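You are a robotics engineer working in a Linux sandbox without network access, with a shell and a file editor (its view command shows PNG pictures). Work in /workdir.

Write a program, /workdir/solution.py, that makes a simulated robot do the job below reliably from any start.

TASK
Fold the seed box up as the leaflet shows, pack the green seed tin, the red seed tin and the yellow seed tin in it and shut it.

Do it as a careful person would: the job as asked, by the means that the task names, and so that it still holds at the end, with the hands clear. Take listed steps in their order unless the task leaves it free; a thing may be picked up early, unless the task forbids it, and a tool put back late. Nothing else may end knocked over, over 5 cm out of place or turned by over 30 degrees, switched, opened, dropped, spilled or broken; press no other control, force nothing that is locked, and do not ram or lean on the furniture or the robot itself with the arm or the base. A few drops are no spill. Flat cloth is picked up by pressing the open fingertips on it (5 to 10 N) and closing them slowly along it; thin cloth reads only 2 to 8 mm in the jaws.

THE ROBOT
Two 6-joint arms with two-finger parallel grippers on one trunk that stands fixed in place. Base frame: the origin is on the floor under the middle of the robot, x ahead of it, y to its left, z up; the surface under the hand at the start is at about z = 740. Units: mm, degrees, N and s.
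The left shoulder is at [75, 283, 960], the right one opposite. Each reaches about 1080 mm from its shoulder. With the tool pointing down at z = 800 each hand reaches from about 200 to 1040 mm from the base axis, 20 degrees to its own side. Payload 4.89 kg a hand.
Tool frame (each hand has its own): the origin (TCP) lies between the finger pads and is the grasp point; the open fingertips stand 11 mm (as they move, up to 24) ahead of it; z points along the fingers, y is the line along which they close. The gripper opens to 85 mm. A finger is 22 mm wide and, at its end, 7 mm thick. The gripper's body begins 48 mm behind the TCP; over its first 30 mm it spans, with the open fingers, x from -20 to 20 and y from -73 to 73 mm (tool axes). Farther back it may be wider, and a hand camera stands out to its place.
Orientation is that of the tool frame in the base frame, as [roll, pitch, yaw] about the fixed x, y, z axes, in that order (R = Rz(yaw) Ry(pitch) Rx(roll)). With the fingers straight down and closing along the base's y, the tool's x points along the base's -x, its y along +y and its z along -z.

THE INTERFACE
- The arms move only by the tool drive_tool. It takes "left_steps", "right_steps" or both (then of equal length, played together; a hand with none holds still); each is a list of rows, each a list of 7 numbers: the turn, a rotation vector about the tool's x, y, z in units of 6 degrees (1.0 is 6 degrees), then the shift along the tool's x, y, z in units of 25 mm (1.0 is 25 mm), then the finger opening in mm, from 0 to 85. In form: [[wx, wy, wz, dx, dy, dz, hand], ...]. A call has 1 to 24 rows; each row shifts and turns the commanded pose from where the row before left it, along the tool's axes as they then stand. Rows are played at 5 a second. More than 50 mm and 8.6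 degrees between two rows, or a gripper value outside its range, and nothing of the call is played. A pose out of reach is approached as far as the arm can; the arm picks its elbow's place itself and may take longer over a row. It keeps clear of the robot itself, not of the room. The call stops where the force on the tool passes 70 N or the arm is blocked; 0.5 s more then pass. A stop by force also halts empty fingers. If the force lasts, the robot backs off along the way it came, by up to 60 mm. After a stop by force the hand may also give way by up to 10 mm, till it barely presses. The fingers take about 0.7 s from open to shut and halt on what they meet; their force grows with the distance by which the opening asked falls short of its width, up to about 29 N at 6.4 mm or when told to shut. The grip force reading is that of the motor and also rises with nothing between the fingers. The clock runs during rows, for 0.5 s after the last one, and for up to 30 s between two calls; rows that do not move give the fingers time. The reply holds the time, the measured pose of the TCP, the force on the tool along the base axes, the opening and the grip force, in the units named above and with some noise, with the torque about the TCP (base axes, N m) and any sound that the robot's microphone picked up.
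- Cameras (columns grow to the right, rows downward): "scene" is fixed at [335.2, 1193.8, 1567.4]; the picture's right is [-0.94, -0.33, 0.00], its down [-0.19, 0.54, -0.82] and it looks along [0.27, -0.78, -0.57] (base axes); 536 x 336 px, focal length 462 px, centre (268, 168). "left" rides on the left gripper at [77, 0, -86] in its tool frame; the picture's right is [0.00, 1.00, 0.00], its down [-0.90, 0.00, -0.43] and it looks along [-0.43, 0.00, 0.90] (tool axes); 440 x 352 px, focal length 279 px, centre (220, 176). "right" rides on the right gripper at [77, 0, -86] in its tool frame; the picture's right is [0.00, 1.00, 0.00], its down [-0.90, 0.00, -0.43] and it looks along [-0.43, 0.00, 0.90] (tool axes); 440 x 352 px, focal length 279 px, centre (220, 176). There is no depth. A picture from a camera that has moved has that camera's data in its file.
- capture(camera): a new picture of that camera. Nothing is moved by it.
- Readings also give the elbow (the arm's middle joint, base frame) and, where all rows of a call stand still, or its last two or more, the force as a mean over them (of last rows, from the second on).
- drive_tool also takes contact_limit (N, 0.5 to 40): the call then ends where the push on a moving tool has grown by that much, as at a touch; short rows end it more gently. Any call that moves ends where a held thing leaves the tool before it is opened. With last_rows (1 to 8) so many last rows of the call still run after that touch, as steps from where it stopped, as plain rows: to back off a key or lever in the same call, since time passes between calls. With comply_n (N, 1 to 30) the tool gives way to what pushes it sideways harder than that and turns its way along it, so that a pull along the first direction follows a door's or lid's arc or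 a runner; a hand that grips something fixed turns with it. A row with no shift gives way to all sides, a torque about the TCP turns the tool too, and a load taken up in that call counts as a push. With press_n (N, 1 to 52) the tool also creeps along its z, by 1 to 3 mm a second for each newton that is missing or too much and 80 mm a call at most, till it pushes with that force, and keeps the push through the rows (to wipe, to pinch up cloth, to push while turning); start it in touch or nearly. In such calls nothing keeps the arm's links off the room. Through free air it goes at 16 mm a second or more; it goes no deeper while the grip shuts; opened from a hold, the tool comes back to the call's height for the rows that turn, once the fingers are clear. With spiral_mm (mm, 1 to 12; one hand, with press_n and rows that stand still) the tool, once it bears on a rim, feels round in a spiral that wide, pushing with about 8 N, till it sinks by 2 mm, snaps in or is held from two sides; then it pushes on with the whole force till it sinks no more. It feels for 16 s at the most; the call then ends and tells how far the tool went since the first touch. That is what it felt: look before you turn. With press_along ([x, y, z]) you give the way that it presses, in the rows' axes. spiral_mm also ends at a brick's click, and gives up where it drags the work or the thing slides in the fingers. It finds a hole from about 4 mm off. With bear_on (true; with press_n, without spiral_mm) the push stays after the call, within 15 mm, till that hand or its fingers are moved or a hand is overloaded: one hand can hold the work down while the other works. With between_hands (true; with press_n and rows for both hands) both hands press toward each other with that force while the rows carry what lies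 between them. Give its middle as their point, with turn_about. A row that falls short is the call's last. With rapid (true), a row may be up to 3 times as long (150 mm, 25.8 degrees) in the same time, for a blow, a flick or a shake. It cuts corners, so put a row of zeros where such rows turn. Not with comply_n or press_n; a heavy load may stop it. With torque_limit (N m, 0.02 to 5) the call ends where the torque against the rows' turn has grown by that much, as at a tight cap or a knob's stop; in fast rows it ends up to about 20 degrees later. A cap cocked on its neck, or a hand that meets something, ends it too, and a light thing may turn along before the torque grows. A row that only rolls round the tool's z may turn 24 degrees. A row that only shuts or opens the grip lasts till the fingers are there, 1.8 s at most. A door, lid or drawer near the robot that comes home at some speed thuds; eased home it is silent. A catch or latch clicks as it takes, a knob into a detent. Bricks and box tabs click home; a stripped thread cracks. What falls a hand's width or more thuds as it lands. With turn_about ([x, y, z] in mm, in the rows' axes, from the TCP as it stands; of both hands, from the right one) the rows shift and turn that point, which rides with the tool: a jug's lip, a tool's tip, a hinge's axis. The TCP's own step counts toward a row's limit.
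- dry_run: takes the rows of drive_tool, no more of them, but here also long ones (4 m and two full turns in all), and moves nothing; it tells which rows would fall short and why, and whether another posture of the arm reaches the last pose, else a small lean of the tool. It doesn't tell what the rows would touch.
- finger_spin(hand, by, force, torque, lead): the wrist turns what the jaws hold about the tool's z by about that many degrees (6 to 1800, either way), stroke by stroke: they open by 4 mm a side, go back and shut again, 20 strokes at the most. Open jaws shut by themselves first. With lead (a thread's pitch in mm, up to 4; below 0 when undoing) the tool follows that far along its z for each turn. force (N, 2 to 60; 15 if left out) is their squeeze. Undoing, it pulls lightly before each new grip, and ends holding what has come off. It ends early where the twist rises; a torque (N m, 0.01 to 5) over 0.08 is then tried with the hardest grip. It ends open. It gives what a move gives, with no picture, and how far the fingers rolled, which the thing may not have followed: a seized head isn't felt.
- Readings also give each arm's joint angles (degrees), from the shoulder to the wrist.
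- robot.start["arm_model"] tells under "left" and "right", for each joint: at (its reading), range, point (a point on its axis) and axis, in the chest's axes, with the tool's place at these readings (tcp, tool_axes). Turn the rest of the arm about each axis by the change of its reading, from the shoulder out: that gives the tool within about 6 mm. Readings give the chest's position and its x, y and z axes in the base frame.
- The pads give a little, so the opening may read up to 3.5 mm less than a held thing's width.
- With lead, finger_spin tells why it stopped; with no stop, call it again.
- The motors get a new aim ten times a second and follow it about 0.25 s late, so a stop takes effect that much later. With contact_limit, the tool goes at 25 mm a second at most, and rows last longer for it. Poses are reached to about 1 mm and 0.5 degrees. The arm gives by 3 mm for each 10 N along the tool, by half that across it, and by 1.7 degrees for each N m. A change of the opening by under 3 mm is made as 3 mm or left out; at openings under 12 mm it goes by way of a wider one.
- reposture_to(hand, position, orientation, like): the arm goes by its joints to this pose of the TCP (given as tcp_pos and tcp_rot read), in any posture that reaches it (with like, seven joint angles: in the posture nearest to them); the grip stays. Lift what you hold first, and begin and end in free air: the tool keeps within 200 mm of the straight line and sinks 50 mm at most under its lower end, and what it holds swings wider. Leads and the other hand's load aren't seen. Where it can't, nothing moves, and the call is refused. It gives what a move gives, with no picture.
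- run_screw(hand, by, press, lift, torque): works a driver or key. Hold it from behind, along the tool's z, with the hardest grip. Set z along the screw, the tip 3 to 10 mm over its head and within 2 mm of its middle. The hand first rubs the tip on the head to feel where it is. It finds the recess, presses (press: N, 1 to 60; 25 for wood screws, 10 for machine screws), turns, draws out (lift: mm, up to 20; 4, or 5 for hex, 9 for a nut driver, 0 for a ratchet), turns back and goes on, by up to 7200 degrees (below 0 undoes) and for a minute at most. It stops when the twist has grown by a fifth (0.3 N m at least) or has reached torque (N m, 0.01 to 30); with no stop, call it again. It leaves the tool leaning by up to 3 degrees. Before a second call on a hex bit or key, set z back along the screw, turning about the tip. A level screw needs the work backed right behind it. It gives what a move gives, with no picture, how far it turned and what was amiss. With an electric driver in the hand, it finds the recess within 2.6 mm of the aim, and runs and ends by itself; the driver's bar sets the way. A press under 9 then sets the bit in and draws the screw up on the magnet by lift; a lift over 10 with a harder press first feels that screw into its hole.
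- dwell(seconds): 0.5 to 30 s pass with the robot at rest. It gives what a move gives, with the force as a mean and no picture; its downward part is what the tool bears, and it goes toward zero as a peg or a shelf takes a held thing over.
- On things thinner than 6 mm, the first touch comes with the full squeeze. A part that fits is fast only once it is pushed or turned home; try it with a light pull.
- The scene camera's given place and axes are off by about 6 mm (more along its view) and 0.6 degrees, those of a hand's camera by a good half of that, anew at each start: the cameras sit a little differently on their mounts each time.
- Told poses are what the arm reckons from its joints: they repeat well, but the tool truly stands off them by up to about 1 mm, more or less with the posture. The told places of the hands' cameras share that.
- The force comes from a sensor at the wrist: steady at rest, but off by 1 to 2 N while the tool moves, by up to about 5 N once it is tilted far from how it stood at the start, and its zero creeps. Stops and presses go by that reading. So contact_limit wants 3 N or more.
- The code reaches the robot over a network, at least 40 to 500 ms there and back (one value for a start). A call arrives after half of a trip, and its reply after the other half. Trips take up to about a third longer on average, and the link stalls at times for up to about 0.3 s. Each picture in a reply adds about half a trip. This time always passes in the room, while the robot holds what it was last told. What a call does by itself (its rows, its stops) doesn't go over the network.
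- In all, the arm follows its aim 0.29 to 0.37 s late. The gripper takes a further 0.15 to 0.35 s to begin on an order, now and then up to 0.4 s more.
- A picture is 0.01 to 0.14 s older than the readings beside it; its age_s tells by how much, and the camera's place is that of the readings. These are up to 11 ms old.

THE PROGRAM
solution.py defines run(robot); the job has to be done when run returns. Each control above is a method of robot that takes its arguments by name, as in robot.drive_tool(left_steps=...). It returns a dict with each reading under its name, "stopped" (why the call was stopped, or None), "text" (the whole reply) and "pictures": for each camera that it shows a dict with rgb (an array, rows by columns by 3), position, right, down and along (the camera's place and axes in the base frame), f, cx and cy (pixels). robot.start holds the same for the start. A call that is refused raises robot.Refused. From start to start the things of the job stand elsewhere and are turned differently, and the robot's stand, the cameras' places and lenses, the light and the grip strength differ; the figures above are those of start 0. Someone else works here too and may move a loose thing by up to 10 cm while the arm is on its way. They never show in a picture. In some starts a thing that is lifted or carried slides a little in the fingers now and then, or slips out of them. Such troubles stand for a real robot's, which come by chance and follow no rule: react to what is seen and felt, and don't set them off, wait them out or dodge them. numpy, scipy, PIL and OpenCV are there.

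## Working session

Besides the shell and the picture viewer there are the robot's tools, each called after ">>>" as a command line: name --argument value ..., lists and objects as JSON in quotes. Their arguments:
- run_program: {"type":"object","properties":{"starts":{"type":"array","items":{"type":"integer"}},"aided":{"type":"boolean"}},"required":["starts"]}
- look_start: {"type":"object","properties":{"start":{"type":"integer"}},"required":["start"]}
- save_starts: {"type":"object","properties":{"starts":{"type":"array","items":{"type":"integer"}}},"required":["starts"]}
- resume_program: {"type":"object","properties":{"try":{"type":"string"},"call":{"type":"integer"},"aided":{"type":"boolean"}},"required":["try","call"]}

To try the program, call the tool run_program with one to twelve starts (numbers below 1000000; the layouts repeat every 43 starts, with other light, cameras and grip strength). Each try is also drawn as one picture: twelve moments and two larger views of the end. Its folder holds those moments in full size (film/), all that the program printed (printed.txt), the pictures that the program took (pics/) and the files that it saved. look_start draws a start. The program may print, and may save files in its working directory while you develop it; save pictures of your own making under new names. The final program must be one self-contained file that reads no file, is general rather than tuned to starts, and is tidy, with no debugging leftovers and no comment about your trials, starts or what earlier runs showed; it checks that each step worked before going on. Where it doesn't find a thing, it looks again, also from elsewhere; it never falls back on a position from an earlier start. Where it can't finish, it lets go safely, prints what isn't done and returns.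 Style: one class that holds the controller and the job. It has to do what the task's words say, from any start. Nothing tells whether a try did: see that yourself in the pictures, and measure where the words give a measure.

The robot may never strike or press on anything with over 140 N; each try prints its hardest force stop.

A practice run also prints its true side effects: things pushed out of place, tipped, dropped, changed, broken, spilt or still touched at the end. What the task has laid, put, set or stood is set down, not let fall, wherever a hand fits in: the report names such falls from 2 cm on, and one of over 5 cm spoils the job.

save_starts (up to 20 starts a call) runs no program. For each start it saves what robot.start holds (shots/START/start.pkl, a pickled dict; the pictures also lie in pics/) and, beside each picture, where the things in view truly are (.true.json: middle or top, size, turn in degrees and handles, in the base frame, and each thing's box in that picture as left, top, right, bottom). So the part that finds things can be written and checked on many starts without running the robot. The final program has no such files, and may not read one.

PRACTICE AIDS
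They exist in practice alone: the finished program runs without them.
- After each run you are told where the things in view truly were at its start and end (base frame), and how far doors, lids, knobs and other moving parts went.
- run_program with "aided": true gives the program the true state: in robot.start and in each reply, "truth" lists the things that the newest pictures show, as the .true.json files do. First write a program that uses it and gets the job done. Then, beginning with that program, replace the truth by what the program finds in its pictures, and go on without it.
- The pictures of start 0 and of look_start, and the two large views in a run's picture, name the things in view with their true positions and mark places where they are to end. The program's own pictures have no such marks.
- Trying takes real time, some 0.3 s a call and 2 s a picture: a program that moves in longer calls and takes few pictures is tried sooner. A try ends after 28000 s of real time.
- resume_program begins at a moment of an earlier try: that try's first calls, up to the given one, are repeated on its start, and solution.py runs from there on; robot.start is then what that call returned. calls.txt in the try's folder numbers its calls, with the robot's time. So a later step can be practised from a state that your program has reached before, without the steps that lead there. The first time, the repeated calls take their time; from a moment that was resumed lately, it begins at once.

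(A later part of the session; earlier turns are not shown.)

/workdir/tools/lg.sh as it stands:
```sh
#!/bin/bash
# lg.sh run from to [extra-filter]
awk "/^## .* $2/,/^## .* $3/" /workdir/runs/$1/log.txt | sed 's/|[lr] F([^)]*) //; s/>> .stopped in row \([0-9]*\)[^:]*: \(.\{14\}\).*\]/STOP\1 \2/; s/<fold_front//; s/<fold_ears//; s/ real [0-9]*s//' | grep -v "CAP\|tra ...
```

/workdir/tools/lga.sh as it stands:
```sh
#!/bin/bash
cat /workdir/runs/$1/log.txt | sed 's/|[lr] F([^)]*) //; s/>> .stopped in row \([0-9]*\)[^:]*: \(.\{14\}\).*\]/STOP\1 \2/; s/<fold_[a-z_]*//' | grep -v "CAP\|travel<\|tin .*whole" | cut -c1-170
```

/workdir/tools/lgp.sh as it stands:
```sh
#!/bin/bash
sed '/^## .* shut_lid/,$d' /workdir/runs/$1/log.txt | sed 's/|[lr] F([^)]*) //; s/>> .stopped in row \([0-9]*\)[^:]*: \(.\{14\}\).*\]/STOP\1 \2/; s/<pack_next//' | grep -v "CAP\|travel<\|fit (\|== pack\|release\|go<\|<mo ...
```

>>> run_program --starts '[43,45,47,49,51,52,54,55]' --aided true

```text
start 43: the program ran to its end; ended at 712 s after 308 calls; force stops 0; side effects: none; picture: runs/059_start43/film.png
truly, at the start (base frame, mm): seed box middle [777.0, 216.0, 741.0], turned -3.0 degrees; seed tin middle [653.0, -119.0, 749.0], turned -137.0 degrees; seed box inside top [777.0, 218.0, 743.0], turned -3.0 degrees; seed tin middle [802.0, -133.0, 749.0], turned 127.0 degrees; seed tin middle [955.0, -119.0, 749.0], turned -72.0 degrees; seed box left back ear middle [660.0, 338.0, 741.0], turned to 0.0 degrees (shut 90.0, open 0.0); seed box left lid wing middle [676.0, 453.0, 741.0], turned to 0.0 degrees (shut 90.0, open 0.0); seed box back wall middle [782.0, 333.0, 741.0], turned to -0.0 degrees (shut 90.0, open 0.0); seed box lid middle [787.0, 445.0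, 741.0], turned to 0.0 degrees (shut 90.0, open 0.0); seed box left side middle [655.0, 221.0, 741.0], turned to 0.0 degrees (shut 90.0, open 0.0); seed box lid flap middle [792.0, 552.0, 741.0], turned to 0.0 degrees (shut 90.0, open 0.0); seed box right lid wing middle [899.0, 443.0, 741.0], turned to 0.0 degrees (shut 90.0, open 0.0); seed box right back ear middle [904.0, 327.0, 741.0], turned to 0.0 degrees (shut 90.0, open 0.0); seed box right side middle [899.0, 211.0, 741.0], turned to 0.0 degrees (shut 90.0, open 0.0); seed box left front ear middle [650.0, 104.0, 741.0], turned to -0.0 degrees (shut 90.0, open 0.0); seed box front wall middle [772.0, 99.0, 741.0], turned to -0.0 degrees (shut 90.0, open 0.0)
truly, at the end (base frame, mm): seed box middle [661.0, 192.0, 741.0], turned -2.0 degrees; seed box inside top [661.0, 194.0, 743.0], turned -2.0 degrees; seed box wall top middle [658.0, 104.0, 793.0], turned to 88.9 degrees (shut 90.0, open 0.0); seed box lid flap middle [658.0, 112.0, 771.0], turned to 87.1 degrees (shut 90.0, open 0.0); seed box lid middle [661.0, 199.0, 792.0], turned to 92.6 degrees (shut 90.0, open 0.0); seed box inner wall middle [658.0, 108.0, 768.0], turned to 90.3 degrees (shut 90.0, open 0.0); seed box front wall middle [658.0, 101.0, 767.0], turned to 89.4 degrees (shut 90.0, open 0.0); seed box left lid wing middle [568.0, 199.0, 772.0], turned to 89.4 degrees (shut 90.0, open 0.0); seed box left side middle [564.0, 195.0, 767.0], turned to 90.1 degrees (shut 90.0, open 0.0); seed box right lid wing middle [751.0, 193.0, 772.0], turned to 94.6 degrees (shut 90.0, open 0.0); seed box right side middle [757.0, 189.0, 767.0], turned to 90.2 degrees (shut 90.0, open 0.0); seed box left back ear middle [595.0, 283.0, 767.0],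 turned to 89.5 degrees (shut 90.0, open 0.0); seed box back wall middle [663.0, 285.0, 767.0], turned to 87.5 degrees (shut 90.0, open 0.0); seed box right back ear middle [731.0, 279.0, 767.0], turned to 89.5 degrees (shut 90.0, open 0.0)
truly, parts that move: seed box left back ear turns from 90 (shut) to 0 (open) degrees: 0 at the start, -77.1 to 172.1 on the way, 89.5 at the end; seed box left lid wing turns from 90 (shut) to 0 (open) degrees: 0 at the start, -0.1 to 168.9 on the way, 89.4 at the end; seed box back wall turns from 90 (shut) to 0 (open) degrees: -0 at the start, -0 to 90.8 on the way, 87.5 at the end; seed box lid turns from 90 (shut) to 0 (open) degrees: 0 at the start, -6.6 to 92.6 on the way, 92.6 at the end; seed box left side turns from 90 (shut) to 0 (open) degrees: 0 at the start, -0.3 to 160.6 on the way, 90.1 at the end; seed box lid flap turns from 90 (shut) to 0 (open) degrees: 0 at the start, 0 to 102.8 on the way, 87.1 at the end; seed box right lid wing turns from 90 (shut) to 0 (open) degrees: 0 at the start, 0 to 171.9 on the way, 94.6 at the end; seed box right back ear turns from 90 (shut) to 0 (open) degrees: 0 at the start, -78.1 to 172.1 on the way, 89.5 at the end
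survey ok: call 3, 2s, real 6s
set_out ok: call 56, 108s, real 145s
fold_sides ok: call 89, 186s, real 285s
fold_ears ok: call 127, 296s, real 480s
fold_front ok: call 157, 380s, real 631s
fold_back_wall ok: call 169, 413s, real 685s
fold_lid_flaps ok: call 235, 559s, real 944s
pack ok: call 282, 657s, real 1096s
shut ok: call 308, 712s, real 1207s
The box is folded, packed and shut.
FW=89 IW=90 LBE=90 LFE=90 LLW=89 LS=90 L=93 LF=87 RFE=90 RLW=95 RS=90 WT=89

start 45: the program ran to its end; ended at 732 s after 343 calls; force stops 0; side effects: none; picture: runs/059_start45/film.png
truly, at the start (base frame, mm): seed box middle [824.0, 218.0, 741.0], turned 13.0 degrees; seed tin middle [682.0, -64.0, 749.0], turned 140.0 degrees; seed box inside top [824.0, 220.0, 743.0], turned 13.0 degrees; seed tin middle [818.0, -199.0, 749.0], turned 114.0 degrees; seed tin middle [1012.0, -67.0, 749.0], turned 151.0 degrees; seed box left back ear middle [680.0, 305.0, 741.0], turned to 0.0 degrees (shut 90.0, open 0.0); seed box left lid wing middle [664.0, 421.0, 741.0], turned to 0.0 degrees (shut 90.0, open 0.0); seed box left side middle [705.0, 191.0, 741.0], turned to 0.0 degrees (shut 90.0, open 0.0); seed box back wall middle [799.0, 333.0, 741.0], turned to -0.0 degrees (shut 90.0, open 0.0); seed box lid middle [774.0, 442.0, 741.0], turned to 0.0 degrees (shut 90.0, open 0.0); seed box lid flap middle [751.0, 547.0, 741.0], turned to 0.0 degrees (shut 90.0, open 0.0); seed box left front ear middle [731.0, 77.0, 741.0], turned to -0.0 degrees (shut 90.0, open 0.0); seed box right lid wing middle [883.0, 470.0, 741.0], turned to 0.0 degrees (shut 90.0, open 0.0); seed box right back ear middle [918.0, 359.0, 741.0], turned to 0.0 degrees (shut 90.0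, open 0.0); seed box front wall middle [850.0, 104.0, 741.0], turned to -0.0 degrees (shut 90.0, open 0.0); seed box right side middle [944.0, 245.0, 741.0], turned to 0.0 degrees (shut 90.0, open 0.0)
truly, at the end (base frame, mm): seed box middle [708.0, 147.0, 741.0], turned 0.0 degrees; seed box inside top [708.0, 148.0, 743.0], turned 0.0 degrees; seed box wall top middle [708.0, 58.0, 793.0], turned to 89.0 degrees (shut 90.0, open 0.0); seed box lid flap middle [708.0, 66.0, 771.0], turned to 87.2 degrees (shut 90.0, open 0.0); seed box lid middle [708.0, 154.0, 792.0], turned to 92.5 degrees (shut 90.0, open 0.0); seed box inner wall middle [708.0, 62.0, 768.0], turned to 90.2 degrees (shut 90.0, open 0.0); seed box front wall middle [708.0, 55.0, 767.0], turned to 89.4 degrees (shut 90.0, open 0.0); seed box left lid wing middle [616.0, 151.0, 772.0], turned to 89.1 degrees (shut 90.0, open 0.0); seed box left side middle [612.0, 147.0, 767.0], turned to 90.0 degrees (shut 90.0, open 0.0); seed box right lid wing middle [799.0, 150.0, 772.0], turned to 92.4 degrees (shut 90.0, open 0.0); seed box right side middle [805.0, 146.0, 767.0], turned to 90.1 degrees (shut 90.0, open 0.0); seed box left back ear middle [640.0, 235.0, 767.0], turned to 89.5 degrees (shut 90.0, open 0.0); seed box back wall middle [708.0, 239.0, 767.0], turned to 87.5 degrees (shut 90.0, open 0.0); seed box right back ear middle [776.0, 235.0, 767.0], turned to 89.5 degrees (shut 90.0, open 0.0)
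truly, parts that move: seed box left back ear turns from 90 (shut) to 0 (open) degrees: 0 at the start, -75.6 to 172 on the way, 89.5 at the end; seed box left lid wing turns from 90 (shut) to 0 (open) degrees: 0 at the start, -0.5 to 165.4 on the way, 89.1 at the end; seed box left side turns from 90 (shut) to 0 (open) degrees: 0 at the start, -0.2 to 160.1 on the way, 90 at the end; seed box back wall turns from 90 (shut) to 0 (open) degrees: -0 at the start, -0 to 90.8 on the way, 87.5 at the end; seed box lid turns from 90 (shut) to 0 (open) degrees: 0 at the start, -3.8 to 92.5 on the way, 92.5 at the end; seed box lid flap turns from 90 (shut) to 0 (open) degrees: 0 at the start, 0 to 109.7 on the way, 87.2 at the end; seed box left front ear turns from 90 (shut) to 0 (open) degrees: -0 at the start, -75.6 to 161.5 on the way, 89.6 at the end; seed box right lid wing turns from 90 (shut) to 0 (open) degrees: 0 at the start, 0 to 168.8 on the way, 92.4 at the end
survey ok: call 3, 2s, real 6s
set_out ok: call 67, 112s, real 160s
fold_sides ok: call 100, 184s, real 288s
fold_ears ok: call 138, 288s, real 475s
155 retry raise_front_wall()
fold_front ok: call 194, 430s, real 744s
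fold_back_wall ok: call 206, 462s, real 797s
fold_lid_flaps ok: call 271, 592s, real 1052s
pack ok: call 317, 682s, real 1196s
shut ok: call 343, 732s, real 1285s
The box is folded, packed and shut.
FW=89 IW=90 LFE=90 LLW=89 LS=90 L=92 LF=87 RFE=90 RLW=92 RS=90 WT=89

start 47: the program ran to its end; ended at 685 s after 321 calls; force stops 0; side effects: none; picture: runs/059_start47/film.png
truly, at the start (base frame, mm): seed box middle [773.0, 283.0, 741.0], turned 12.0 degrees; seed tin middle [699.0, -137.0, 749.0], turned -146.0 degrees; seed box inside top [773.0, 284.0, 743.0], turned 12.0 degrees; seed tin middle [729.0, -10.0, 749.0], turned -55.0 degrees; seed tin middle [864.0, -192.0, 749.0], turned -153.0 degrees; seed box left back ear middle [629.0, 371.0, 741.0], turned to 0.0 degrees (shut 90.0, open 0.0); seed box left lid wing middle [614.0, 486.0, 741.0], turned to 0.0 degrees (shut 90.0, open 0.0); seed box back wall middle [748.0, 397.0, 741.0], turned to -0.0 degrees (shut 90.0, open 0.0); seed box lid middle [724.0, 507.0, 741.0], turned to 0.0 degrees (shut 90.0, open 0.0); seed box left side middle [654.0, 257.0, 741.0], turned to 0.0 degrees (shut 90.0, open 0.0); seed box lid flap middle [702.0, 612.0, 741.0], turned to 0.0 degrees (shut 90.0, open 0.0); seed box right lid wing middle [833.0, 534.0, 741.0], turned to 0.0 degrees (shut 90.0, open 0.0); seed box right back ear middle [867.0, 423.0, 741.0], turned to 0.0 degrees (shut 90.0, open 0.0); seed box left front ear middle [679.0, 142.0, 741.0], turned to -0.0 degrees (shut 90.0, open 0.0); seed box inner wall middle [810.0, 112.0, 741.0], turned to -0.0 degrees (shut 90.0, open 0.0); seed box right side middle [892.0, 309.0, 741.0], turned to 0.0 degrees (shut 90.0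, open 0.0)
truly, at the end (base frame, mm): seed box middle [705.0, 149.0, 741.0], turned 0.0 degrees; seed box inside top [705.0, 150.0, 743.0], turned 0.0 degrees; seed box wall top middle [706.0, 60.0, 793.0], turned to 88.6 degrees (shut 90.0, open 0.0); seed box lid flap middle [706.0, 68.0, 770.0], turned to 86.8 degrees (shut 90.0, open 0.0); seed box lid middle [705.0, 156.0, 792.0], turned to 93.0 degrees (shut 90.0, open 0.0); seed box front wall middle [706.0, 57.0, 767.0], turned to 89.4 degrees (shut 90.0, open 0.0); seed box left lid wing middle [613.0, 152.0, 772.0], turned to 89.1 degrees (shut 90.0, open 0.0); seed box left side middle [609.0, 148.0, 767.0], turned to 90.2 degrees (shut 90.0, open 0.0); seed box right lid wing middle [796.0, 153.0, 772.0], turned to 93.0 degrees (shut 90.0, open 0.0); seed box right side middle [802.0, 149.0, 767.0], turned to 90.2 degrees (shut 90.0, open 0.0); seed box left back ear middle [637.0, 237.0, 767.0], turned to 89.5 degrees (shut 90.0, open 0.0); seed box back wall middle [705.0, 241.0, 767.0], turned to 87.5 degrees (shut 90.0, open 0.0); seed box right back ear middle [773.0, 237.0, 767.0], turned to 89.5 degrees (shut 90.0, open 0.0)
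truly, parts that move: seed box left back ear turns from 90 (shut) to 0 (open) degrees: 0 at the start, -76.9 to 172 on the way, 89.5 at the end; seed box left lid wing turns from 90 (shut) to 0 (open) degrees: 0 at the start, -0.2 to 168.2 on the way, 89.1 at the end; seed box back wall turns from 90 (shut) to 0 (open) degrees: -0 at the start, -0 to 90.8 on the way, 87.5 at the end; seed box lid turns from 90 (shut) to 0 (open) degrees: 0 at the start, -6.4 to 93 on the way, 93 at the end; seed box left side turns from 90 (shut) to 0 (open) degrees: 0 at the start, -0.4 to 160.4 on the way, 90.2 at the end; seed box lid flap turns from 90 (shut) to 0 (open) degrees: 0 at the start, 0 to 103.2 on the way, 86.8 at the end; seed box right lid wing turns from 90 (shut) to 0 (open) degrees: 0 at the start, 0 to 171.7 on the way, 93 at the end; seed box right back ear turns from 90 (shut) to 0 (open) degrees: 0 at the start, -78.1 to 172 on the way, 89.5 at the end
survey ok: call 3, 2s, real 7s
set_out ok: call 76, 129s, real 184s
fold_sides ok: call 109, 202s, real 313s
fold_ears ok: call 147, 306s, real 505s
fold_front ok: call 178, 389s, real 654s
fold_back_wall ok: call 190, 420s, real 707s
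fold_lid_flaps ok: call 255, 554s, real 948s
pack ok: call 294, 632s, real 1069s
shut ok: call 321, 684s, real 1171s
The box is folded, packed and shut.
BW=88 FW=89 IW=91 LBE=90 LFE=90 LLW=89 LS=90 L=93 LF=87 RLW=93 RS=90 WT=89

start 49: the program ran to its end; ended at 744 s after 332 calls; force stops 0; side effects: none; picture: runs/059_start49/film.png
truly, at the start (base frame, mm): seed box middle [669.0, 110.0, 741.0], turned 20.0 degrees; seed tin middle [596.0, -236.0, 749.0], turned 80.0 degrees; seed box inside top [668.0, 112.0, 743.0], turned 20.0 degrees; seed tin middle [767.0, -185.0, 749.0], turned -127.0 degrees; seed tin middle [908.0, -241.0, 749.0], turned 93.0 degrees; seed box left back ear middle [514.0, 179.0, 741.0], turned to 0.0 degrees (shut 90.0, open 0.0); seed box left side middle [554.0, 69.0, 741.0], turned to 0.0 degrees (shut 90.0, open 0.0); seed box back wall middle [629.0, 220.0, 741.0], turned to -0.0 degrees (shut 90.0, open 0.0); seed box left lid wing middle [485.0, 291.0, 741.0], turned to 0.0 degrees (shut 90.0, open 0.0); seed box left front ear middle [593.0, -42.0, 741.0], turned to -0.0 degrees (shut 90.0, open 0.0); seed box lid middle [591.0, 326.0, 741.0], turned to 0.0 degrees (shut 90.0, open 0.0); seed box front wall middle [708.0, 0.0, 741.0], turned to -0.0 degrees (shut 90.0, open 0.0); seed box right back ear middle [744.0, 261.0, 741.0], turned to 0.0 degrees (shut 90.0, open 0.0); seed box right side middle [784.0, 151.0, 741.0], turned to 0.0 degrees (shut 90.0, open 0.0); seed box wall top middle [718.0, -28.0, 741.0], turned to -0.0 degrees (shut 90.0, open 0.0); seed box inner wall middle [727.0, -54.0, 741.0], turned to -0.0 degrees (shut 90.0, open 0.0)
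truly, at the end (base frame, mm): seed box middle [606.0, 233.0, 741.0], turned 0.0 degrees; seed box inside top [606.0, 234.0, 743.0], turned 0.0 degrees; seed box wall top middle [606.0, 144.0, 793.0], turned to 88.6 degrees (shut 90.0, open 0.0); seed box lid flap middle [606.0, 152.0, 771.0], turned to 87.0 degrees (shut 90.0, open 0.0); seed box lid middle [606.0, 240.0, 792.0], turned to 92.7 degrees (shut 90.0, open 0.0); seed box inner wall middle [606.0, 148.0, 768.0], turned to 90.6 degrees (shut 90.0, open 0.0); seed box front wall middle [606.0, 141.0, 767.0], turned to 89.4 degrees (shut 90.0, open 0.0); seed box left lid wing middle [514.0, 236.0, 772.0], turned to 89.6 degrees (shut 90.0, open 0.0); seed box left side middle [509.0, 232.0, 767.0], turned to 90.1 degrees (shut 90.0, open 0.0); seed box right lid wing middle [696.0, 237.0, 772.0], turned to 93.8 degrees (shut 90.0, open 0.0); seed box right side middle [702.0, 233.0, 767.0], turned to 90.2 degrees (shut 90.0, open 0.0); seed box left back ear middle [537.0, 321.0, 767.0], turned to 89.5 degrees (shut 90.0, open 0.0); seed box back wall middle [605.0, 325.0, 767.0], turned to 87.5 degrees (shut 90.0, open 0.0); seed box right back ear middle [673.0, 322.0, 767.0], turned to 89.5 degrees (shut 90.0, open 0.0)
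truly, parts that move: seed box left back ear turns from 90 (shut) to 0 (open) degrees: 0 at the start, -75.4 to 172 on the way, 89.5 at the end; seed box left side turns from 90 (shut) to 0 (open) degrees: 0 at the start, -0.5 to 160.3 on the way, 90.1 at the end; seed box back wall turns from 90 (shut) to 0 (open) degrees: -0 at the start, -0 to 90.8 on the way, 87.5 at the end; seed box left lid wing turns from 90 (shut) to 0 (open) degrees: 0 at the start, -0.7 to 167.2 on the way, 89.6 at the end; seed box left front ear turns from 90 (shut) to 0 (open) degrees: -0 at the start, -76.2 to 162.3 on the way, 89.6 at the end; seed box lid turns from 90 (shut) to 0 (open) degrees: 0 at the start, -2.4 to 92.7 on the way, 92.7 at the end; seed box front wall turns from 90 (shut) to 0 (open) degrees: -0 at the start, -0 to 90.5 on the way, 89.4 at the end; seed box right back ear turns from 90 (shut) to 0 (open) degrees: 0 at the start, -78.3 to 172 on the way, 89.5 at the end
survey ok: call 3, 2s, real 7s
set_out ok: call 60, 109s, real 170s
fold_sides ok: call 93, 185s, real 316s
fold_ears ok: call 132, 294s, real 516s
fold_front ok: call 162, 378s, real 669s
fold_back_wall ok: call 174, 410s, real 721s
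fold_lid_flaps ok: call 239, 550s, real 990s
pack ok: call 306, 689s, real 1196s
shut ok: call 332, 744s, real 1306s
The box is folded, packed and shut.
FW=89 IW=91 LFE=90 LLW=90 LS=90 L=93 LF=87 RFE=90 RLW=94 RS=90 WT=89

start 51: the program ran to its end; ended at 791 s after 310 calls; force stops 0; side effects: none; picture: runs/059_start51/film.png
truly, at the start (base frame, mm): seed box middle [655.0, 139.0, 741.0], turned 1.0 degrees; seed tin middle [670.0, -135.0, 749.0], turned 27.0 degrees; seed box inside top [655.0, 140.0, 743.0], turned 1.0 degrees; seed tin middle [701.0, -291.0, 749.0], turned -123.0 degrees; seed tin middle [961.0, -142.0, 749.0], turned 93.0 degrees; seed box left back ear middle [531.0, 253.0, 741.0], turned to 0.0 degrees (shut 90.0, open 0.0); seed box back wall middle [653.0, 256.0, 741.0], turned to -0.0 degrees (shut 90.0, open 0.0); seed box left side middle [533.0, 136.0, 741.0], turned to 0.0 degrees (shut 90.0, open 0.0); seed box left lid wing middle [538.0, 369.0, 741.0], turned to 0.0 degrees (shut 90.0, open 0.0); seed box lid middle [650.0, 368.0, 741.0], turned to 0.0 degrees (shut 90.0, open 0.0); seed box right back ear middle [775.0, 258.0, 741.0], turned to 0.0 degrees (shut 90.0, open 0.0); seed box right side middle [777.0, 141.0, 741.0], turned to 0.0 degrees (shut 90.0, open 0.0); seed box front wall middle [658.0, 21.0, 741.0], turned to -0.0 degrees (shut 90.0, open 0.0); seed box left front ear middle [536.0, 18.0, 741.0], turned to -0.0 degrees (shut 90.0, open 0.0); seed box right lid wing middle [762.0, 374.0, 741.0], turned to 0.0 degrees (shut 90.0, open 0.0); seed box wall top middle [659.0, -7.0, 741.0], turned to -0.0 degrees (shut 90.0, open 0.0)
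truly, at the end (base frame, mm): seed box middle [612.0, 232.0, 741.0], turned -1.0 degrees; seed box inside top [612.0, 234.0, 743.0], turned -1.0 degrees; seed box wall top middle [610.0, 144.0, 793.0], turned to 89.5 degrees (shut 90.0, open 0.0); seed box lid flap middle [610.0, 152.0, 771.0], turned to 87.1 degrees (shut 90.0, open 0.0); seed box lid middle [612.0, 239.0, 792.0], turned to 92.6 degrees (shut 90.0, open 0.0); seed box inner wall middle [610.0, 148.0, 767.0], turned to 89.7 degrees (shut 90.0, open 0.0); seed box front wall middle [610.0, 140.0, 767.0], turned to 89.4 degrees (shut 90.0, open 0.0); seed box left lid wing middle [520.0, 238.0, 772.0], turned to 90.1 degrees (shut 90.0, open 0.0); seed box left side middle [515.0, 234.0, 767.0], turned to 90.2 degrees (shut 90.0, open 0.0); seed box right lid wing middle [702.0, 234.0, 772.0], turned to 95.5 degrees (shut 90.0, open 0.0); seed box right side middle [708.0, 231.0, 767.0], turned to 90.2 degrees (shut 90.0, open 0.0); seed box left back ear middle [545.0, 322.0, 767.0], turned to 89.8 degrees (shut 90.0, open 0.0); seed box back wall middle [613.0, 325.0, 767.0], turned to 87.5 degrees (shut 90.0, open 0.0); seed box right back ear middle [681.0, 319.0, 767.0], turned to 89.5 degrees (shut 90.0, open 0.0); leaflet middle [992.0, 158.0, 873.0], turned -86.0 degrees
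truly, parts that move: seed box left back ear turns from 90 (shut) to 0 (open) degrees: 0 at the start, -75.6 to 172.1 on the way, 89.8 at the end; seed box back wall turns from 90 (shut) to 0 (open) degrees: -0 at the start, -0 to 90.8 on the way, 87.5 at the end; seed box left side turns from 90 (shut) to 0 (open) degrees: 0 at the start, -0.1 to 160.3 on the way, 90.2 at the end; seed box left lid wing turns from 90 (shut) to 0 (open) degrees: 0 at the start, -0.2 to 166.9 on the way, 90.1 at the end; seed box lid turns from 90 (shut) to 0 (open) degrees: 0 at the start, -2.7 to 92.6 on the way, 92.6 at the end; seed box right back ear turns from 90 (shut) to 0 (open) degrees: 0 at the start, -77.6 to 172 on the way, 89.5 at the end; seed box right side turns from 90 (shut) to 0 (open) degrees: 0 at the start, 0 to 160.7 on the way, 90.2 at the end; seed box front wall turns from 90 (shut) to 0 (open) degrees: -0 at the start, -0 to 90.5 on the way, 89.4 at the end
survey ok: call 3, 2s, real 6s
set_out ok: call 58, 124s, real 163s
fold_sides ok: call 91, 208s, real 315s
fold_ears ok: call 129, 327s, real 518s
fold_front ok: call 159, 420s, real 679s
fold_back_wall ok: call 172, 456s, real 741s
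fold_lid_flaps ok: call 237, 614s, real 1020s
pack ok: call 283, 727s, real 1189s
shut ok: call 310, 790s, real 1296s
The box is folded, packed and shut.
FW=89 IW=90 LFE=90 LLW=90 LS=90 L=93 LF=87 RFE=90 RLW=96 RS=90 WT=90

start 52: the program ran to its end; ended at 661 s after 311 calls; force stops 0; side effects: none; picture: runs/059_start52/film.png
truly, at the start (base frame, mm): seed box middle [815.0, 207.0, 741.0], turned 4.0 degrees; seed tin middle [741.0, -161.0, 749.0], turned -73.0 degrees; seed box inside top [815.0, 209.0, 743.0], turned 4.0 degrees; seed tin middle [911.0, -59.0, 749.0], turned -89.0 degrees; seed tin middle [936.0, -186.0, 749.0], turned 22.0 degrees; seed box left back ear middle [685.0, 315.0, 741.0], turned to 0.0 degrees (shut 90.0, open 0.0); seed box back wall middle [807.0, 324.0, 741.0], turned to -0.0 degrees (shut 90.0, open 0.0); seed box left side middle [693.0, 198.0, 741.0], turned to 0.0 degrees (shut 90.0, open 0.0); seed box left lid wing middle [687.0, 431.0, 741.0], turned to 0.0 degrees (shut 90.0, open 0.0); seed box lid middle [799.0, 436.0, 741.0], turned to 0.0 degrees (shut 90.0, open 0.0); seed box right back ear middle [928.0, 332.0, 741.0], turned to 0.0 degrees (shut 90.0, open 0.0); seed box left front ear middle [702.0, 81.0, 741.0], turned to -0.0 degrees (shut 90.0, open 0.0); seed box right side middle [937.0, 216.0, 741.0], turned to 0.0 degrees (shut 90.0, open 0.0); seed box front wall middle [824.0, 90.0, 741.0], turned to -0.0 degrees (shut 90.0, open 0.0); seed box right lid wing middle [910.0, 447.0, 741.0], turned to 0.0 degrees (shut 90.0, open 0.0); seed box lid flap middle [791.0, 543.0, 741.0], turned to 0.0 degrees (shut 90.0, open 0.0)
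truly, at the end (base frame, mm): seed box middle [711.0, 146.0, 741.0], turned 0.0 degrees; seed box inside top [711.0, 147.0, 743.0], turned 0.0 degrees; seed box wall top middle [711.0, 57.0, 793.0], turned to 89.5 degrees (shut 90.0, open 0.0); seed box lid flap middle [711.0, 65.0, 770.0], turned to 86.8 degrees (shut 90.0, open 0.0); seed box lid middle [711.0, 153.0, 792.0], turned to 92.9 degrees (shut 90.0, open 0.0); seed box inner wall middle [711.0, 61.0, 767.0], turned to 89.7 degrees (shut 90.0, open 0.0); seed box front wall middle [711.0, 54.0, 767.0], turned to 89.4 degrees (shut 90.0, open 0.0); seed box left lid wing middle [619.0, 150.0, 772.0], turned to 89.7 degrees (shut 90.0, open 0.0); seed box left side middle [615.0, 146.0, 767.0], turned to 90.2 degrees (shut 90.0, open 0.0); seed box right lid wing middle [802.0, 149.0, 772.0], turned to 93.1 degrees (shut 90.0, open 0.0); seed box right side middle [808.0, 146.0, 767.0], turned to 90.1 degrees (shut 90.0, open 0.0); seed box left back ear middle [644.0, 234.0, 767.0], turned to 89.5 degrees (shut 90.0, open 0.0); seed box back wall middle [711.0, 238.0, 767.0], turned to 87.6 degrees (shut 90.0, open 0.0); seed box right back ear middle [779.0, 234.0, 767.0], turned to 89.5 degrees (shut 90.0, open 0.0)
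truly, parts that move: seed box left back ear turns from 90 (shut) to 0 (open) degrees: 0 at the start, -76.4 to 172.1 on the way, 89.5 at the end; seed box back wall turns from 90 (shut) to 0 (open) degrees: -0 at the start, -0 to 90.8 on the way, 87.6 at the end; seed box left side turns from 90 (shut) to 0 (open) degrees: 0 at the start, -0.1 to 160.6 on the way, 90.2 at the end; seed box left lid wing turns from 90 (shut) to 0 (open) degrees: 0 at the start, -0.2 to 168.2 on the way, 89.7 at the end; seed box lid turns from 90 (shut) to 0 (open) degrees: 0 at the start, -2.3 to 92.9 on the way, 92.9 at the end; seed box right back ear turns from 90 (shut) to 0 (open) degrees: 0 at the start, -78.5 to 172 on the way, 89.5 at the end; seed box left front ear turns from 90 (shut) to 0 (open) degrees: -0 at the start, -77.3 to 163 on the way, 89.6 at the end; seed box right side turns from 90 (shut) to 0 (open) degrees: 0 at the start, 0 to 160.9 on the way, 90.1 at the end
survey ok: call 3, 2s, real 5s
set_out ok: call 57, 99s, real 142s
fold_sides ok: call 90, 171s, real 283s
fold_ears ok: call 128, 276s, real 476s
fold_front ok: call 158, 355s, real 634s
fold_back_wall ok: call 171, 387s, real 680s
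fold_lid_flaps ok: call 237, 519s, real 928s
pack ok: call 285, 611s, real 1061s
shut ok: call 311, 661s, real 1167s
The box is folded, packed and shut.
FW=89 IW=90 LFE=90 LLW=90 LS=90 L=93 LF=87 RFE=90 RLW=93 RS=90 WT=90

start 54: the program ran to its end; ended at 681 s after 322 calls; force stops 0; side effects: none; picture: runs/059_start54/film.png
truly, at the start (base frame, mm): seed box middle [838.0, 5.0, 741.0], turned 26.0 degrees; seed tin middle [661.0, -118.0, 749.0], turned 83.0 degrees; seed box inside top [837.0, 7.0, 743.0], turned 26.0 degrees; seed tin middle [674.0, -303.0, 749.0], turned -83.0 degrees; seed tin middle [935.0, -264.0, 749.0], turned 144.0 degrees; seed box left lid wing middle [634.0, 164.0, 741.0], turned to 0.0 degrees (shut 90.0, open 0.0); seed box lid flap middle [688.0, 307.0, 741.0], turned to 0.0 degrees (shut 90.0, open 0.0); seed box lid middle [736.0, 210.0, 741.0], turned to 0.0 degrees (shut 90.0, open 0.0); seed box left back ear middle [677.0, 55.0, 741.0], turned to 0.0 degrees (shut 90.0, open 0.0); seed box back wall middle [786.0, 110.0, 741.0], turned to -0.0 degrees (shut 90.0, open 0.0); seed box right lid wing middle [835.0, 263.0, 741.0], turned to 0.0 degrees (shut 90.0, open 0.0); seed box left side middle [729.0, -49.0, 741.0], turned to 0.0 degrees (shut 90.0, open 0.0); seed box left front ear middle [781.0, -154.0, 741.0], turned to -0.0 degrees (shut 90.0, open 0.0); seed box right back ear middle [895.0, 164.0, 741.0], turned to 0.0 degrees (shut 90.0, open 0.0)
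truly, at the end (base frame, mm): seed box middle [708.0, 143.0, 741.0], turned 0.0 degrees; seed box inside top [708.0, 145.0, 743.0], turned 0.0 degrees; seed box wall top middle [708.0, 54.0, 793.0], turned to 89.4 degrees (shut 90.0, open 0.0); seed box lid flap middle [708.0, 63.0, 771.0], turned to 87.0 degrees (shut 90.0, open 0.0); seed box lid middle [708.0, 150.0, 792.0], turned to 92.7 degrees (shut 90.0, open 0.0); seed box inner wall middle [708.0, 58.0, 767.0], turned to 89.8 degrees (shut 90.0, open 0.0); seed box front wall middle [708.0, 51.0, 767.0], turned to 89.4 degrees (shut 90.0, open 0.0); seed box left lid wing middle [616.0, 146.0, 772.0], turned to 89.6 degrees (shut 90.0, open 0.0); seed box left side middle [611.0, 142.0, 767.0], turned to 90.5 degrees (shut 90.0, open 0.0); seed box right lid wing middle [799.0, 147.0, 772.0], turned to 92.1 degrees (shut 90.0, open 0.0); seed box right side middle [804.0, 144.0, 767.0], turned to 90.3 degrees (shut 90.0, open 0.0); seed box left back ear middle [639.0, 231.0, 767.0], turned to 89.5 degrees (shut 90.0, open 0.0); seed box back wall middle [707.0, 236.0, 767.0], turned to 87.5 degrees (shut 90.0, open 0.0); seed box right back ear middle [775.0, 232.0, 767.0], turned to 89.5 degrees (shut 90.0, open 0.0)
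truly, parts that move: seed box left lid wing turns from 90 (shut) to 0 (open) degrees: 0 at the start, -0.2 to 166.8 on the way, 89.6 at the end; seed box lid flap turns from 90 (shut) to 0 (open) degrees: 0 at the start, 0 to 100.7 on the way, 87 at the end; seed box lid turns from 90 (shut) to 0 (open) degrees: 0 at the start, -4.9 to 92.7 on the way, 92.7 at the end; seed box left back ear turns from 90 (shut) to 0 (open) degrees: 0 at the start, -75.6 to 172 on the way, 89.5 at the end; seed box back wall turns from 90 (shut) to 0 (open) degrees: -0 at the start, -0 to 90.8 on the way, 87.5 at the end; seed box right lid wing turns from 90 (shut) to 0 (open) degrees: 0 at the start, 0 to 168.1 on the way, 92.1 at the end; seed box left side turns from 90 (shut) to 0 (open) degrees: 0 at the start, -0.2 to 160.1 on the way, 90.5 at the end; seed box left front ear turns from 90 (shut) to 0 (open) degrees: -0 at the start, -75.6 to 162.5 on the way, 89.6 at the end
survey ok: call 3, 2s, real 5s
set_out ok: call 68, 118s, real 181s
fold_sides ok: call 101, 190s, real 319s
fold_ears ok: call 140, 295s, real 513s
fold_front ok: call 170, 374s, real 663s
fold_back_wall ok: call 183, 406s, real 713s
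fold_lid_flaps ok: call 248, 537s, real 965s
pack ok: call 296, 632s, real 1114s
shut ok: call 322, 681s, real 1215s
The box is folded, packed and shut.
BW=88 FW=89 IW=90 LBE=90 LFE=90 LLW=90 LS=90 L=93 LF=87 RFE=90 RLW=92 RS=90 WT=89

start 55: the program ran to its end; ended at 793 s after 355 calls; force stops 0; side effects: none; picture: runs/059_start55/film.png
truly, at the start (base frame, mm): seed box middle [752.0, 239.0, 741.0], turned -22.0 degrees; seed tin middle [740.0, -213.0, 749.0], turned -97.0 degrees; seed box inside top [753.0, 240.0, 743.0], turned -22.0 degrees; seed tin middle [758.0, -50.0, 749.0], turned 2.0 degrees; seed tin middle [859.0, -269.0, 749.0], turned 101.0 degrees; seed box left back ear middle [683.0, 393.0, 741.0], turned to 0.0 degrees (shut 90.0, open 0.0); seed box left side middle [639.0, 284.0, 741.0], turned to 0.0 degrees (shut 90.0, open 0.0); seed box back wall middle [796.0, 347.0, 741.0], turned to -0.0 degrees (shut 90.0, open 0.0); seed box left lid wing middle [735.0, 496.0, 741.0], turned to 0.0 degrees (shut 90.0, open 0.0); seed box left front ear middle [595.0, 175.0, 741.0], turned to -0.0 degrees (shut 90.0, open 0.0); seed box lid middle [838.0, 451.0, 741.0], turned to 0.0 degrees (shut 90.0, open 0.0); seed box front wall middle [708.0, 130.0, 741.0], turned to -0.0 degrees (shut 90.0, open 0.0); seed box wall top middle [697.0, 103.0, 741.0], turned to -0.0 degrees (shut 90.0, open 0.0); seed box right back ear middle [909.0, 301.0, 741.0], turned to 0.0 degrees (shut 90.0, open 0.0); seed box right side middle [865.0, 193.0, 741.0], turned to 0.0 degrees (shut 90.0, open 0.0); seed box inner wall middle [687.0, 77.0, 741.0], turned to -0.0 degrees (shut 90.0, open 0.0)
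truly, at the end (base frame, mm): seed box middle [661.0, 196.0, 741.0], turned -1.0 degrees; seed box inside top [661.0, 198.0, 743.0], turned -1.0 degrees; seed box wall top middle [660.0, 108.0, 793.0], turned to 88.8 degrees (shut 90.0, open 0.0); seed box lid flap middle [660.0, 116.0, 770.0], turned to 87.0 degrees (shut 90.0, open 0.0); seed box lid middle [661.0, 203.0, 792.0], turned to 92.8 degrees (shut 90.0, open 0.0); seed box inner wall middle [660.0, 111.0, 768.0], turned to 90.4 degrees (shut 90.0, open 0.0); seed box front wall middle [660.0, 104.0, 767.0], turned to 89.4 degrees (shut 90.0, open 0.0); seed box left lid wing middle [569.0, 201.0, 772.0], turned to 89.9 degrees (shut 90.0, open 0.0); seed box left side middle [565.0, 197.0, 767.0], turned to 90.3 degrees (shut 90.0, open 0.0); seed box right lid wing middle [752.0, 199.0, 772.0], turned to 93.3 degrees (shut 90.0, open 0.0); seed box right side middle [758.0, 195.0, 767.0], turned to 90.3 degrees (shut 90.0, open 0.0); seed box left back ear middle [595.0, 285.0, 767.0], turned to 89.5 degrees (shut 90.0, open 0.0); seed box back wall middle [662.0, 289.0, 767.0], turned to 87.5 degrees (shut 90.0, open 0.0); seed box right back ear middle [730.0, 284.0, 767.0], turned to 89.5 degrees (shut 90.0, open 0.0); leaflet middle [1027.0, 143.0, 873.0], turned -93.0 degrees
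truly, parts that move: seed box left back ear turns from 90 (shut) to 0 (open) degrees: 0 at the start, -75.6 to 172 on the way, 89.5 at the end; seed box left side turns from 90 (shut) to 0 (open) degrees: 0 at the start, -0.1 to 160.1 on the way, 90.3 at the end; seed box back wall turns from 90 (shut) to 0 (open) degrees: -0 at the start, -0 to 90.8 on the way, 87.5 at the end; seed box left lid wing turns from 90 (shut) to 0 (open) degrees: 0 at the start, -0.1 to 164 on the way, 89.9 at the end; seed box left front ear turns from 90 (shut) to 0 (open) degrees: -0 at the start, -75.7 to 162.2 on the way, 89.6 at the end; seed box lid turns from 90 (shut) to 0 (open) degrees: 0 at the start, -2.2 to 92.8 on the way, 92.8 at the end; seed box front wall turns from 90 (shut) to 0 (open) degrees: -0 at the start, -0 to 90.5 on the way, 89.4 at the end; seed box wall top turns from 90 (shut) to 0 (open) degrees: -0 at the start, -0 to 98.2 on the way, 88.8 at the end
survey ok: call 3, 2s, real 6s
set_out ok: call 105, 195s, real 283s
fold_sides ok: call 137, 271s, real 424s
fold_ears ok: call 175, 380s, real 631s
fold_front ok: call 205, 465s, real 797s
fold_back_wall ok: call 218, 498s, real 857s
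fold_lid_flaps ok: call 283, 640s, real 1146s
pack ok: call 329, 739s, real 1297s
shut ok: call 355, 793s, real 1396s
The box is folded, packed and shut.
BW=88 FW=89 IW=90 LBE=90 LFE=90 LLW=90 LS=90 L=93 LF=87 RFE=90 RLW=93 RS=90 WT=89
```

```bash
cd /workdir; tools/lg.sh 059_start45 raise_front lock_inner | head -44; echo; tools/lgp.sh 059_start49 | sed -n '/^## .* pack /,$p' | grep -v "tin .*whole" | cut -c1-130 | sed -n '14,60p'
```

```text
## 138 raise_front_wall
140 293 catch_edge<raise_front_wall |r2 (0.4,-218,-0.6) w0.0 
141 295 press<catch_edge press=6 |r6 (0.1,-210,-1.2) w0.0 e(0.1,8.8,-0.2) F(-2.0,-6.1,1.6) 
142 297 press<catch_edge press=15 |r6 (1.2,-209,-1.0) w0.0 F(0.2,-12.2,1.3)  BOX(708.8,150.3,0.1)
143 302 press<raise_front_wall press=15 |r24 (-0.1,-175,48.8) w0.0 e(-0.1,3.5,-0.4) IW=-2 WT=5
144 305 raise_front_wall |r7 (0.3,-228,32.2) w0.0 
146 308 catch_edge<raise_front_wall |r2 (0.5,-218,-1.2) w0.0 
147 310 press<catch_edge press=6 |r6 (0.8,-208,-1.3) w0.0 e(0.8,10.7,-0.3) 
148 312 press<catch_edge press=15 |r6 (0.9,-207,-1.1) w0.0 F(0.4,-13.5,1.7)  BOX(709.0,151.4,0.1)
149 318 press<raise_front_wall press=15 |r24 (0.9,-179,50.5) w0.0 e(0.8,-1.9,1.3) F(1.0,-4.7,3.0) FW=8 IW=14 WT=40
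150 321 raise_front_wall |r7 (0.9,-228,30.1) w0.0 FW=-0 IW=0 WT=16
151 326 raise_front_wall |r24 (0.1,-154,68.3) w0.0 
152 330 raise_front_wall |r14 (-0.8,-87.2,85.8) w0.0 
153 334 raise_front_wall |r12 (-0.1,-218,45.7) w0.0 
      likeliest 3 [0, 2, 20]
      fit (706,152,0.2) m99 s0.94 err(-2.7,0.0,0.1) FW=8 WT=-24 IW=32 NS=93 NFE=87 NBE=101 FS=85 FFE=85 FBE=102
   == raise_front_wall() -> False
## 155 raise_front_wall
159 344 land<slide_tin conta=6 |r4 (11.4,-230,23.2) w0.0 
160 346 press<bear_down press=8 |r6 (10.3,-231,17.4) w0.0 e(-0.8,-0.7,-4.6) F(0.2,-0.1,8.7) 
161 348 press<slide_tin press=8 |r9 (-30.2,-301,17.5) w0.0 e(2.2,1.4,4.5) F(1.5,3.1,8.1) 
162 350 release<travel |r3 (-29.2,-301,31.9) w0.0 
166 356 catch_edge<raise_front_wall |r2 (-0.3,-218,-0.9) w0.0 
167 358 press<catch_edge press=6 |r6 (0.1,-208,-0.9) w0.0 e(0.1,10.6,0.1) 
168 360 press<catch_edge press=15 |r6 (0.7,-207,0.1) w0.0 F(-1.1,-14.4,4.9) 
169 365 press<raise_front_wall press=15 |r24 (0.5,-169,50.4) w0.0 e(0.4,7.3,1.2) F(-0.2,-3.5,2.8) FW=14 IW=12 WT=49
170 367 raise_front_wall |r8 (0.0,-228,31.6) w0.0 FW=1 IW=1 WT=21
172 371 catch_edge<raise_front_wall |r2 (-0.4,-218,-1.4) w0.0 
173 373 press<catch_edge press=6 |r6 (-0.5,-208,-0.9) w0.0 e(-0.5,10.3,0.1) 
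174 375 press<catch_edge press=15 |r6 (0.1,-203,1.6) w0.0 e(-0.1,4.8,2.6) F(-1.5,-14.6,7.0) WT=25
175 380 press<raise_front_wall press=15 |r24 (-0.1,-160,49.9) w0.0 e(-0.3,12.8,0.7) F(-0.7,-3.2,1.9) FW=22 IW=11 WT=49
176 383 raise_front_wall |r8 (-0.8,-227,31.5) w0.0 FW=7 IW=1 WT=23
177 388 raise_front_wall |r24 (0.7,-159,65.1) w0.0 FW=31 IW=6 WT=38
178 392 raise_front_wall |r15 (0.7,-87.6,85.0) w0.0 FW=78 LFE=88 RFE=88 WT=40
179 395 raise_front_wall |r12 (0.6,-218,43.9) w0.0 FW=37 IW=1 LFE=85 RFE=83 WT=23
      fit (707,151,0.2) m91 s0.88 err(-2.8,-0.4,-0.0) FW=42 WT=-14 IW=34 NS=94 NFE=87 NBE=101 FS=85 FFE=85 FBE=101
   == raise_front_wall() -> True
## 181 lock_inner_wall

268 607 take_tin |r3 (-3.9,-180,5.3) w54.0 
269 610 carry_tin |r13 (-0.6,48.6,80.7) w54.0 
270 614 set_down<carry_tin conta=6 |r15 (-0.6,48.6,8.4) w54.0 e(-0.6,0.5,3.1) STOP15 the for ['stop 
271 616 carry_tin |r3 (-0.7,48.5,10.5) w62.8 
272 618 carry_tin |r3 (-0.1,48.9,95.0) w62.8 
## 274 pack_next real 1090s
278 628 take_tin conta=6 |r4 (160,-421,11.3) w78.3 
279 630 take_tin |r3 (160,-421,4.8) w54.0 
280 634 carry_tin |r15 (38.5,-26.4,80.2) w54.0 
281 637 set_down<carry_tin conta=6 |r15 (39.0,-26.1,8.2) w54.0 e(0.9,0.8,2.4) 
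282 639 carry_tin |r3 (39.2,-26.1,9.0) w62.8 
283 641 carry_tin |r3 (38.9,-26.1,95.8) w62.8 e(0.8,0.8,2.0) 
## 285 pack_next real 1128s
290 654 land<slide_tin conta=6 |r4 (294,-478,25.1) w0.0 e(0.2,0.2,2.3) F(-1.5,-1.6,6.5) 
291 656 press<bear_down press=8 |r6 (294,-478,25.2) w0.0 e(0.4,0.3,4.3) F(-2.2,-1.5,8.8) 
292 660 press<slide_tin press=8 |r14 (158,-483,25.1) w0.0 e(0.8,-0.2,4.2) F(0.9,-0.9,9.3) 
## 295 pack_next real 1157s
299 671 take_tin conta=6 |r4 (164,-482,11.8) w78.3 
300 674 take_tin |r3 (164,-482,5.3) w54.0 
301 678 carry_tin |r16 (-38.4,-27.4,81.9) w54.0 e(-0.3,-0.6,1.9) 
302 682 set_down<carry_tin conta=6 |r16 (-37.9,-27.2,8.3) w54.0 e(0.1,-0.4,4.2) 
303 684 carry_tin |r3 (-37.8,-27.1,8.4) w62.8 e(0.2,-0.3,2.3) 
304 685 carry_tin |r3 (-37.8,-27.1,95.3) w62.8 e(0.2,-0.3,2.6) 
## 306 shut real 1196s
```

```bash
cd /workdir; tools/lga.sh 059_start55 | sed -n '1,/^## .* fold_sides/p' | grep -v "release\|land<\|bear_down" | cut -c1-140 | head -90; for s in 43 45 47 49 51 52 54 55; do tools/lga.sh 059_start$s | grep "lead_flap_in" | tail -1 | cut -c1-150; done
```

```text
## 0 survey real 0s
1 2 survey |l6 (539,250,1100) w85.2 |r6 (540,-250,1100) w85.2  BOX(752.1,238.7,-21.9)
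      fit (750,239,-22.3) m249 s0.98 err(-2.0,-0.1,-0.4) left[0.68, 0.26, -0.69, 0.05, -0.1, 0.07] right[-0.72, 0.37, -0.23, -0.25, -0.01, -
## 3 set_out real 6s
## 3 calibrate real 6s
      fit (748,237,-22.1) m136 s0.99 err(-3.7,-1.4,-0.1)
9 18 press<drag_box press=12 |l12 (-109,-3.0,2.0) w0.0 e(4.5,-0.4,5.8) F(5.7,-0.8,13.2)  BOX(668.5,238.5,-24.3)
      fit (665,237,-24.5) m128 s1.00 err(-3.4,-1.2,-0.2)
11 21 press<drag_box press=12 |l6 (-27.8,-21.8,2.1) w0.0 e(2.4,1.3,7.1) F(0.8,5.2,11.1)  BOX(660.9,208.6,-23.6)
      fit (658,207,-23.7) m109 s0.93 err(-3.4,-1.5,-0.1)
13 23 press<drag_box press=12 |l2 (-32.4,-0.7,2.0) w0.0 e(2.4,1.0,5.8) F(0.5,5.1,11.6)  BOX(659.5,202.8,-23.4)
      fit (656,201,-23.6) m104 s0.94 err(-3.3,-1.7,-0.1)
      fit (658,205,-23.8) m142 s0.94 err(-1.0,2.4,-0.3)
23 39 press<slide_tin press=8 |r6 (228,-222,18.2) w0.0 e(-0.2,0.8,3.8) F(-1.4,3.2,7.6) 
29 51 turn_box<bring_box conta=6 |l4 (-115,-180,0.7) w0.0 
30 55 turn_box<bring_box |l17 (-0.7,-195,0.4) w0.0  BOX(711.9,191.5,-9.7)
31 56 turn_box<bring_box |l1 (-112,-182,0.3) w0.0 
      fit (710,194,-10.0) m177 s0.99 err(-1.9,2.5,-0.3)
      fit (708,190,-9.7) m127 s0.98 err(-3.6,-1.7,-0.0)
39 73 press<drag_box press=12 |l7 (-65.1,32.7,2.1) w0.0 e(4.1,-1.1,6.0) F(5.8,0.2,12.8)  BOX(665.5,191.0,-11.0)
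      fit (662,189,-11.1) m108 s1.00 err(-3.5,-2.0,-0.0)
41 75 press<drag_box press=12 |l3 (-33.3,50.5,2.0) w0.0 e(2.4,-3.3,6.7) F(2.5,-5.3,12.8)  BOX(657.4,199.7,-11.2)
      fit (654,198,-11.4) m113 s0.99 err(-3.4,-1.7,-0.2)
      fit (656,202,-11.6) m143 s0.99 err(-1.6,2.4,-0.3)
48 87 turn_box<bring_box conta=6 |l4 (-115,-180,-0.1) w0.0 
49 91 turn_box<bring_box |l12 (-28.9,-193,-0.2) w0.0  BOX(695.9,198.6,-1.4)
50 92 turn_box<bring_box |l1 (-111,-180,-0.1) w0.0 
      fit (694,201,-1.7) m145 s0.99 err(-2.0,2.2,-0.3)
      fit (692,197,-1.5) m99 s1.00 err(-3.6,-1.5,-0.1)
58 108 press<drag_box press=12 |l6 (-46.5,47.2,2.0) w0.0 e(2.9,0.1,6.6) F(5.0,-0.3,10.1)  BOX(662.9,201.2,-2.3)
      fit (660,199,-2.6) m90 s1.00 err(-3.3,-1.8,-0.3)
60 110 press<drag_box press=12 |l2 (-20.1,45.3,1.8) w0.0 e(3.0,-0.3,5.2) F(5.8,-1.5,12.9)  BOX(658.2,201.3,-2.4)
      fit (655,200,-2.6) m86 s1.00 err(-3.1,-1.4,-0.1)
      fit (656,203,-2.8) m110 s0.97 err(-1.7,1.9,-0.4)
      fit (658,201,-2.5) m601 s1.00 err(-0.2,-0.2,-0.1) left[-3.21, -0.43, 1.19, -0.27, 0.23, -0.2] right[-2.22, 1.63, 3.95, -0.42, 0.36, -0
   == calibrate() -> True
91 172 turn_box<bring_box conta=6 |l4 (-115,-180,0.3) w0.0 
92 174 turn_box<bring_box |l7 (-87.0,-184,0.2) w0.0  BOX(666.6,201.8,-0.3)
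93 175 turn_box<bring_box |l1 (-111,-180,0.1) w0.0 
      fit (667,202,-0.4) m110 s1.00 err(-0.1,-0.5,-0.1)
      fit (666,201,-0.4) m89 s1.00 err(-0.5,-0.5,-0.2)
101 191 press<drag_box press=12 |l2 (-6.5,40.1,1.4) w0.0 e(3.0,1.1,5.5) F(5.8,1.6,12.0)  BOX(662.3,201.4,-0.4)
      fit (662,201,-0.5) m88 s1.00 err(-0.4,-0.6,-0.1)
      fit (663,201,-0.4) m110 s1.00 err(0.5,-0.5,0.0)
## 105 fold_sides real 283s
298 693 lead_flap_in<tuck_flap |l6 (0.7,57.2,46.3) w80.4 e(0.8,0.8,2.7) F(0.0,4.2,4.6) |r6 (0.0,-82.1,59.7) w0.0 BW=88 L=86 LF=92 BOX(661.0,194.3,-1.8
333 715 lead_flap_in<tuck_flap |l6 (0.9,57.8,47.4) w80.7 e(0.9,1.5,3.7) F(-1.3,5.7,9.5) |r6 (-0.2,-83.1,59.2) w0.0 BW=88 L=84 LF=93 BOX(708.4,149.5,-0
311 667 lead_flap_in<tuck_flap |l6 (1.3,58.2,46.5) w80.3 e(1.2,2.0,2.9) F(0.9,3.7,6.9) |r6 (0.1,-82.5,59.0) w0.0 F(1.0,-3.1,-1.6) BW=88 LF=92 BOX(705.
322 726 lead_flap_in<tuck_flap |l6 (0.6,57.5,48.8) w81.7 e(0.5,1.0,4.7) F(-1.6,7.1,9.5) |r6 (-0.6,-83.0,58.6) w0.0 F(-0.2,-3.6,-2.2) BW=88 LF=92 BOX(6
300 770 lead_flap_in<tuck_flap |l6 (0.9,57.2,47.5) w80.8 e(0.9,0.8,3.7) F(0.9,6.1,8.8) |r6 (-0.0,-83.5,58.2) w0.0 e(0.0,0.1,-1.7) BW=89 LF=94 BOX(612.
301 644 lead_flap_in<tuck_flap |l6 (1.3,57.9,48.5) w81.1 e(1.3,1.5,4.7) F(0.9,5.3,10.5) |r6 (-0.9,-82.9,58.7) w0.0 F(0.4,-4.0,-1.6) BW=88 LF=93
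312 665 lead_flap_in<tuck_flap |l6 (0.4,57.1,47.3) w81.1 e(0.4,0.6,3.5) F(0.5,6.5,10.0) |r6 (-0.1,-82.8,59.0) w0.0 L=85 LF=92 BOX(707.7,145.4,0.3)
345 774 lead_flap_in<tuck_flap |l6 (0.7,57.8,48.0) w81.2 e(0.7,1.3,4.1) F(-0.9,7.2,11.9) |r6 (-0.3,-83.0,59.0) w0.0 F(0.0,-6.2,-1.4) BW=87 L=84 LF=92 
```

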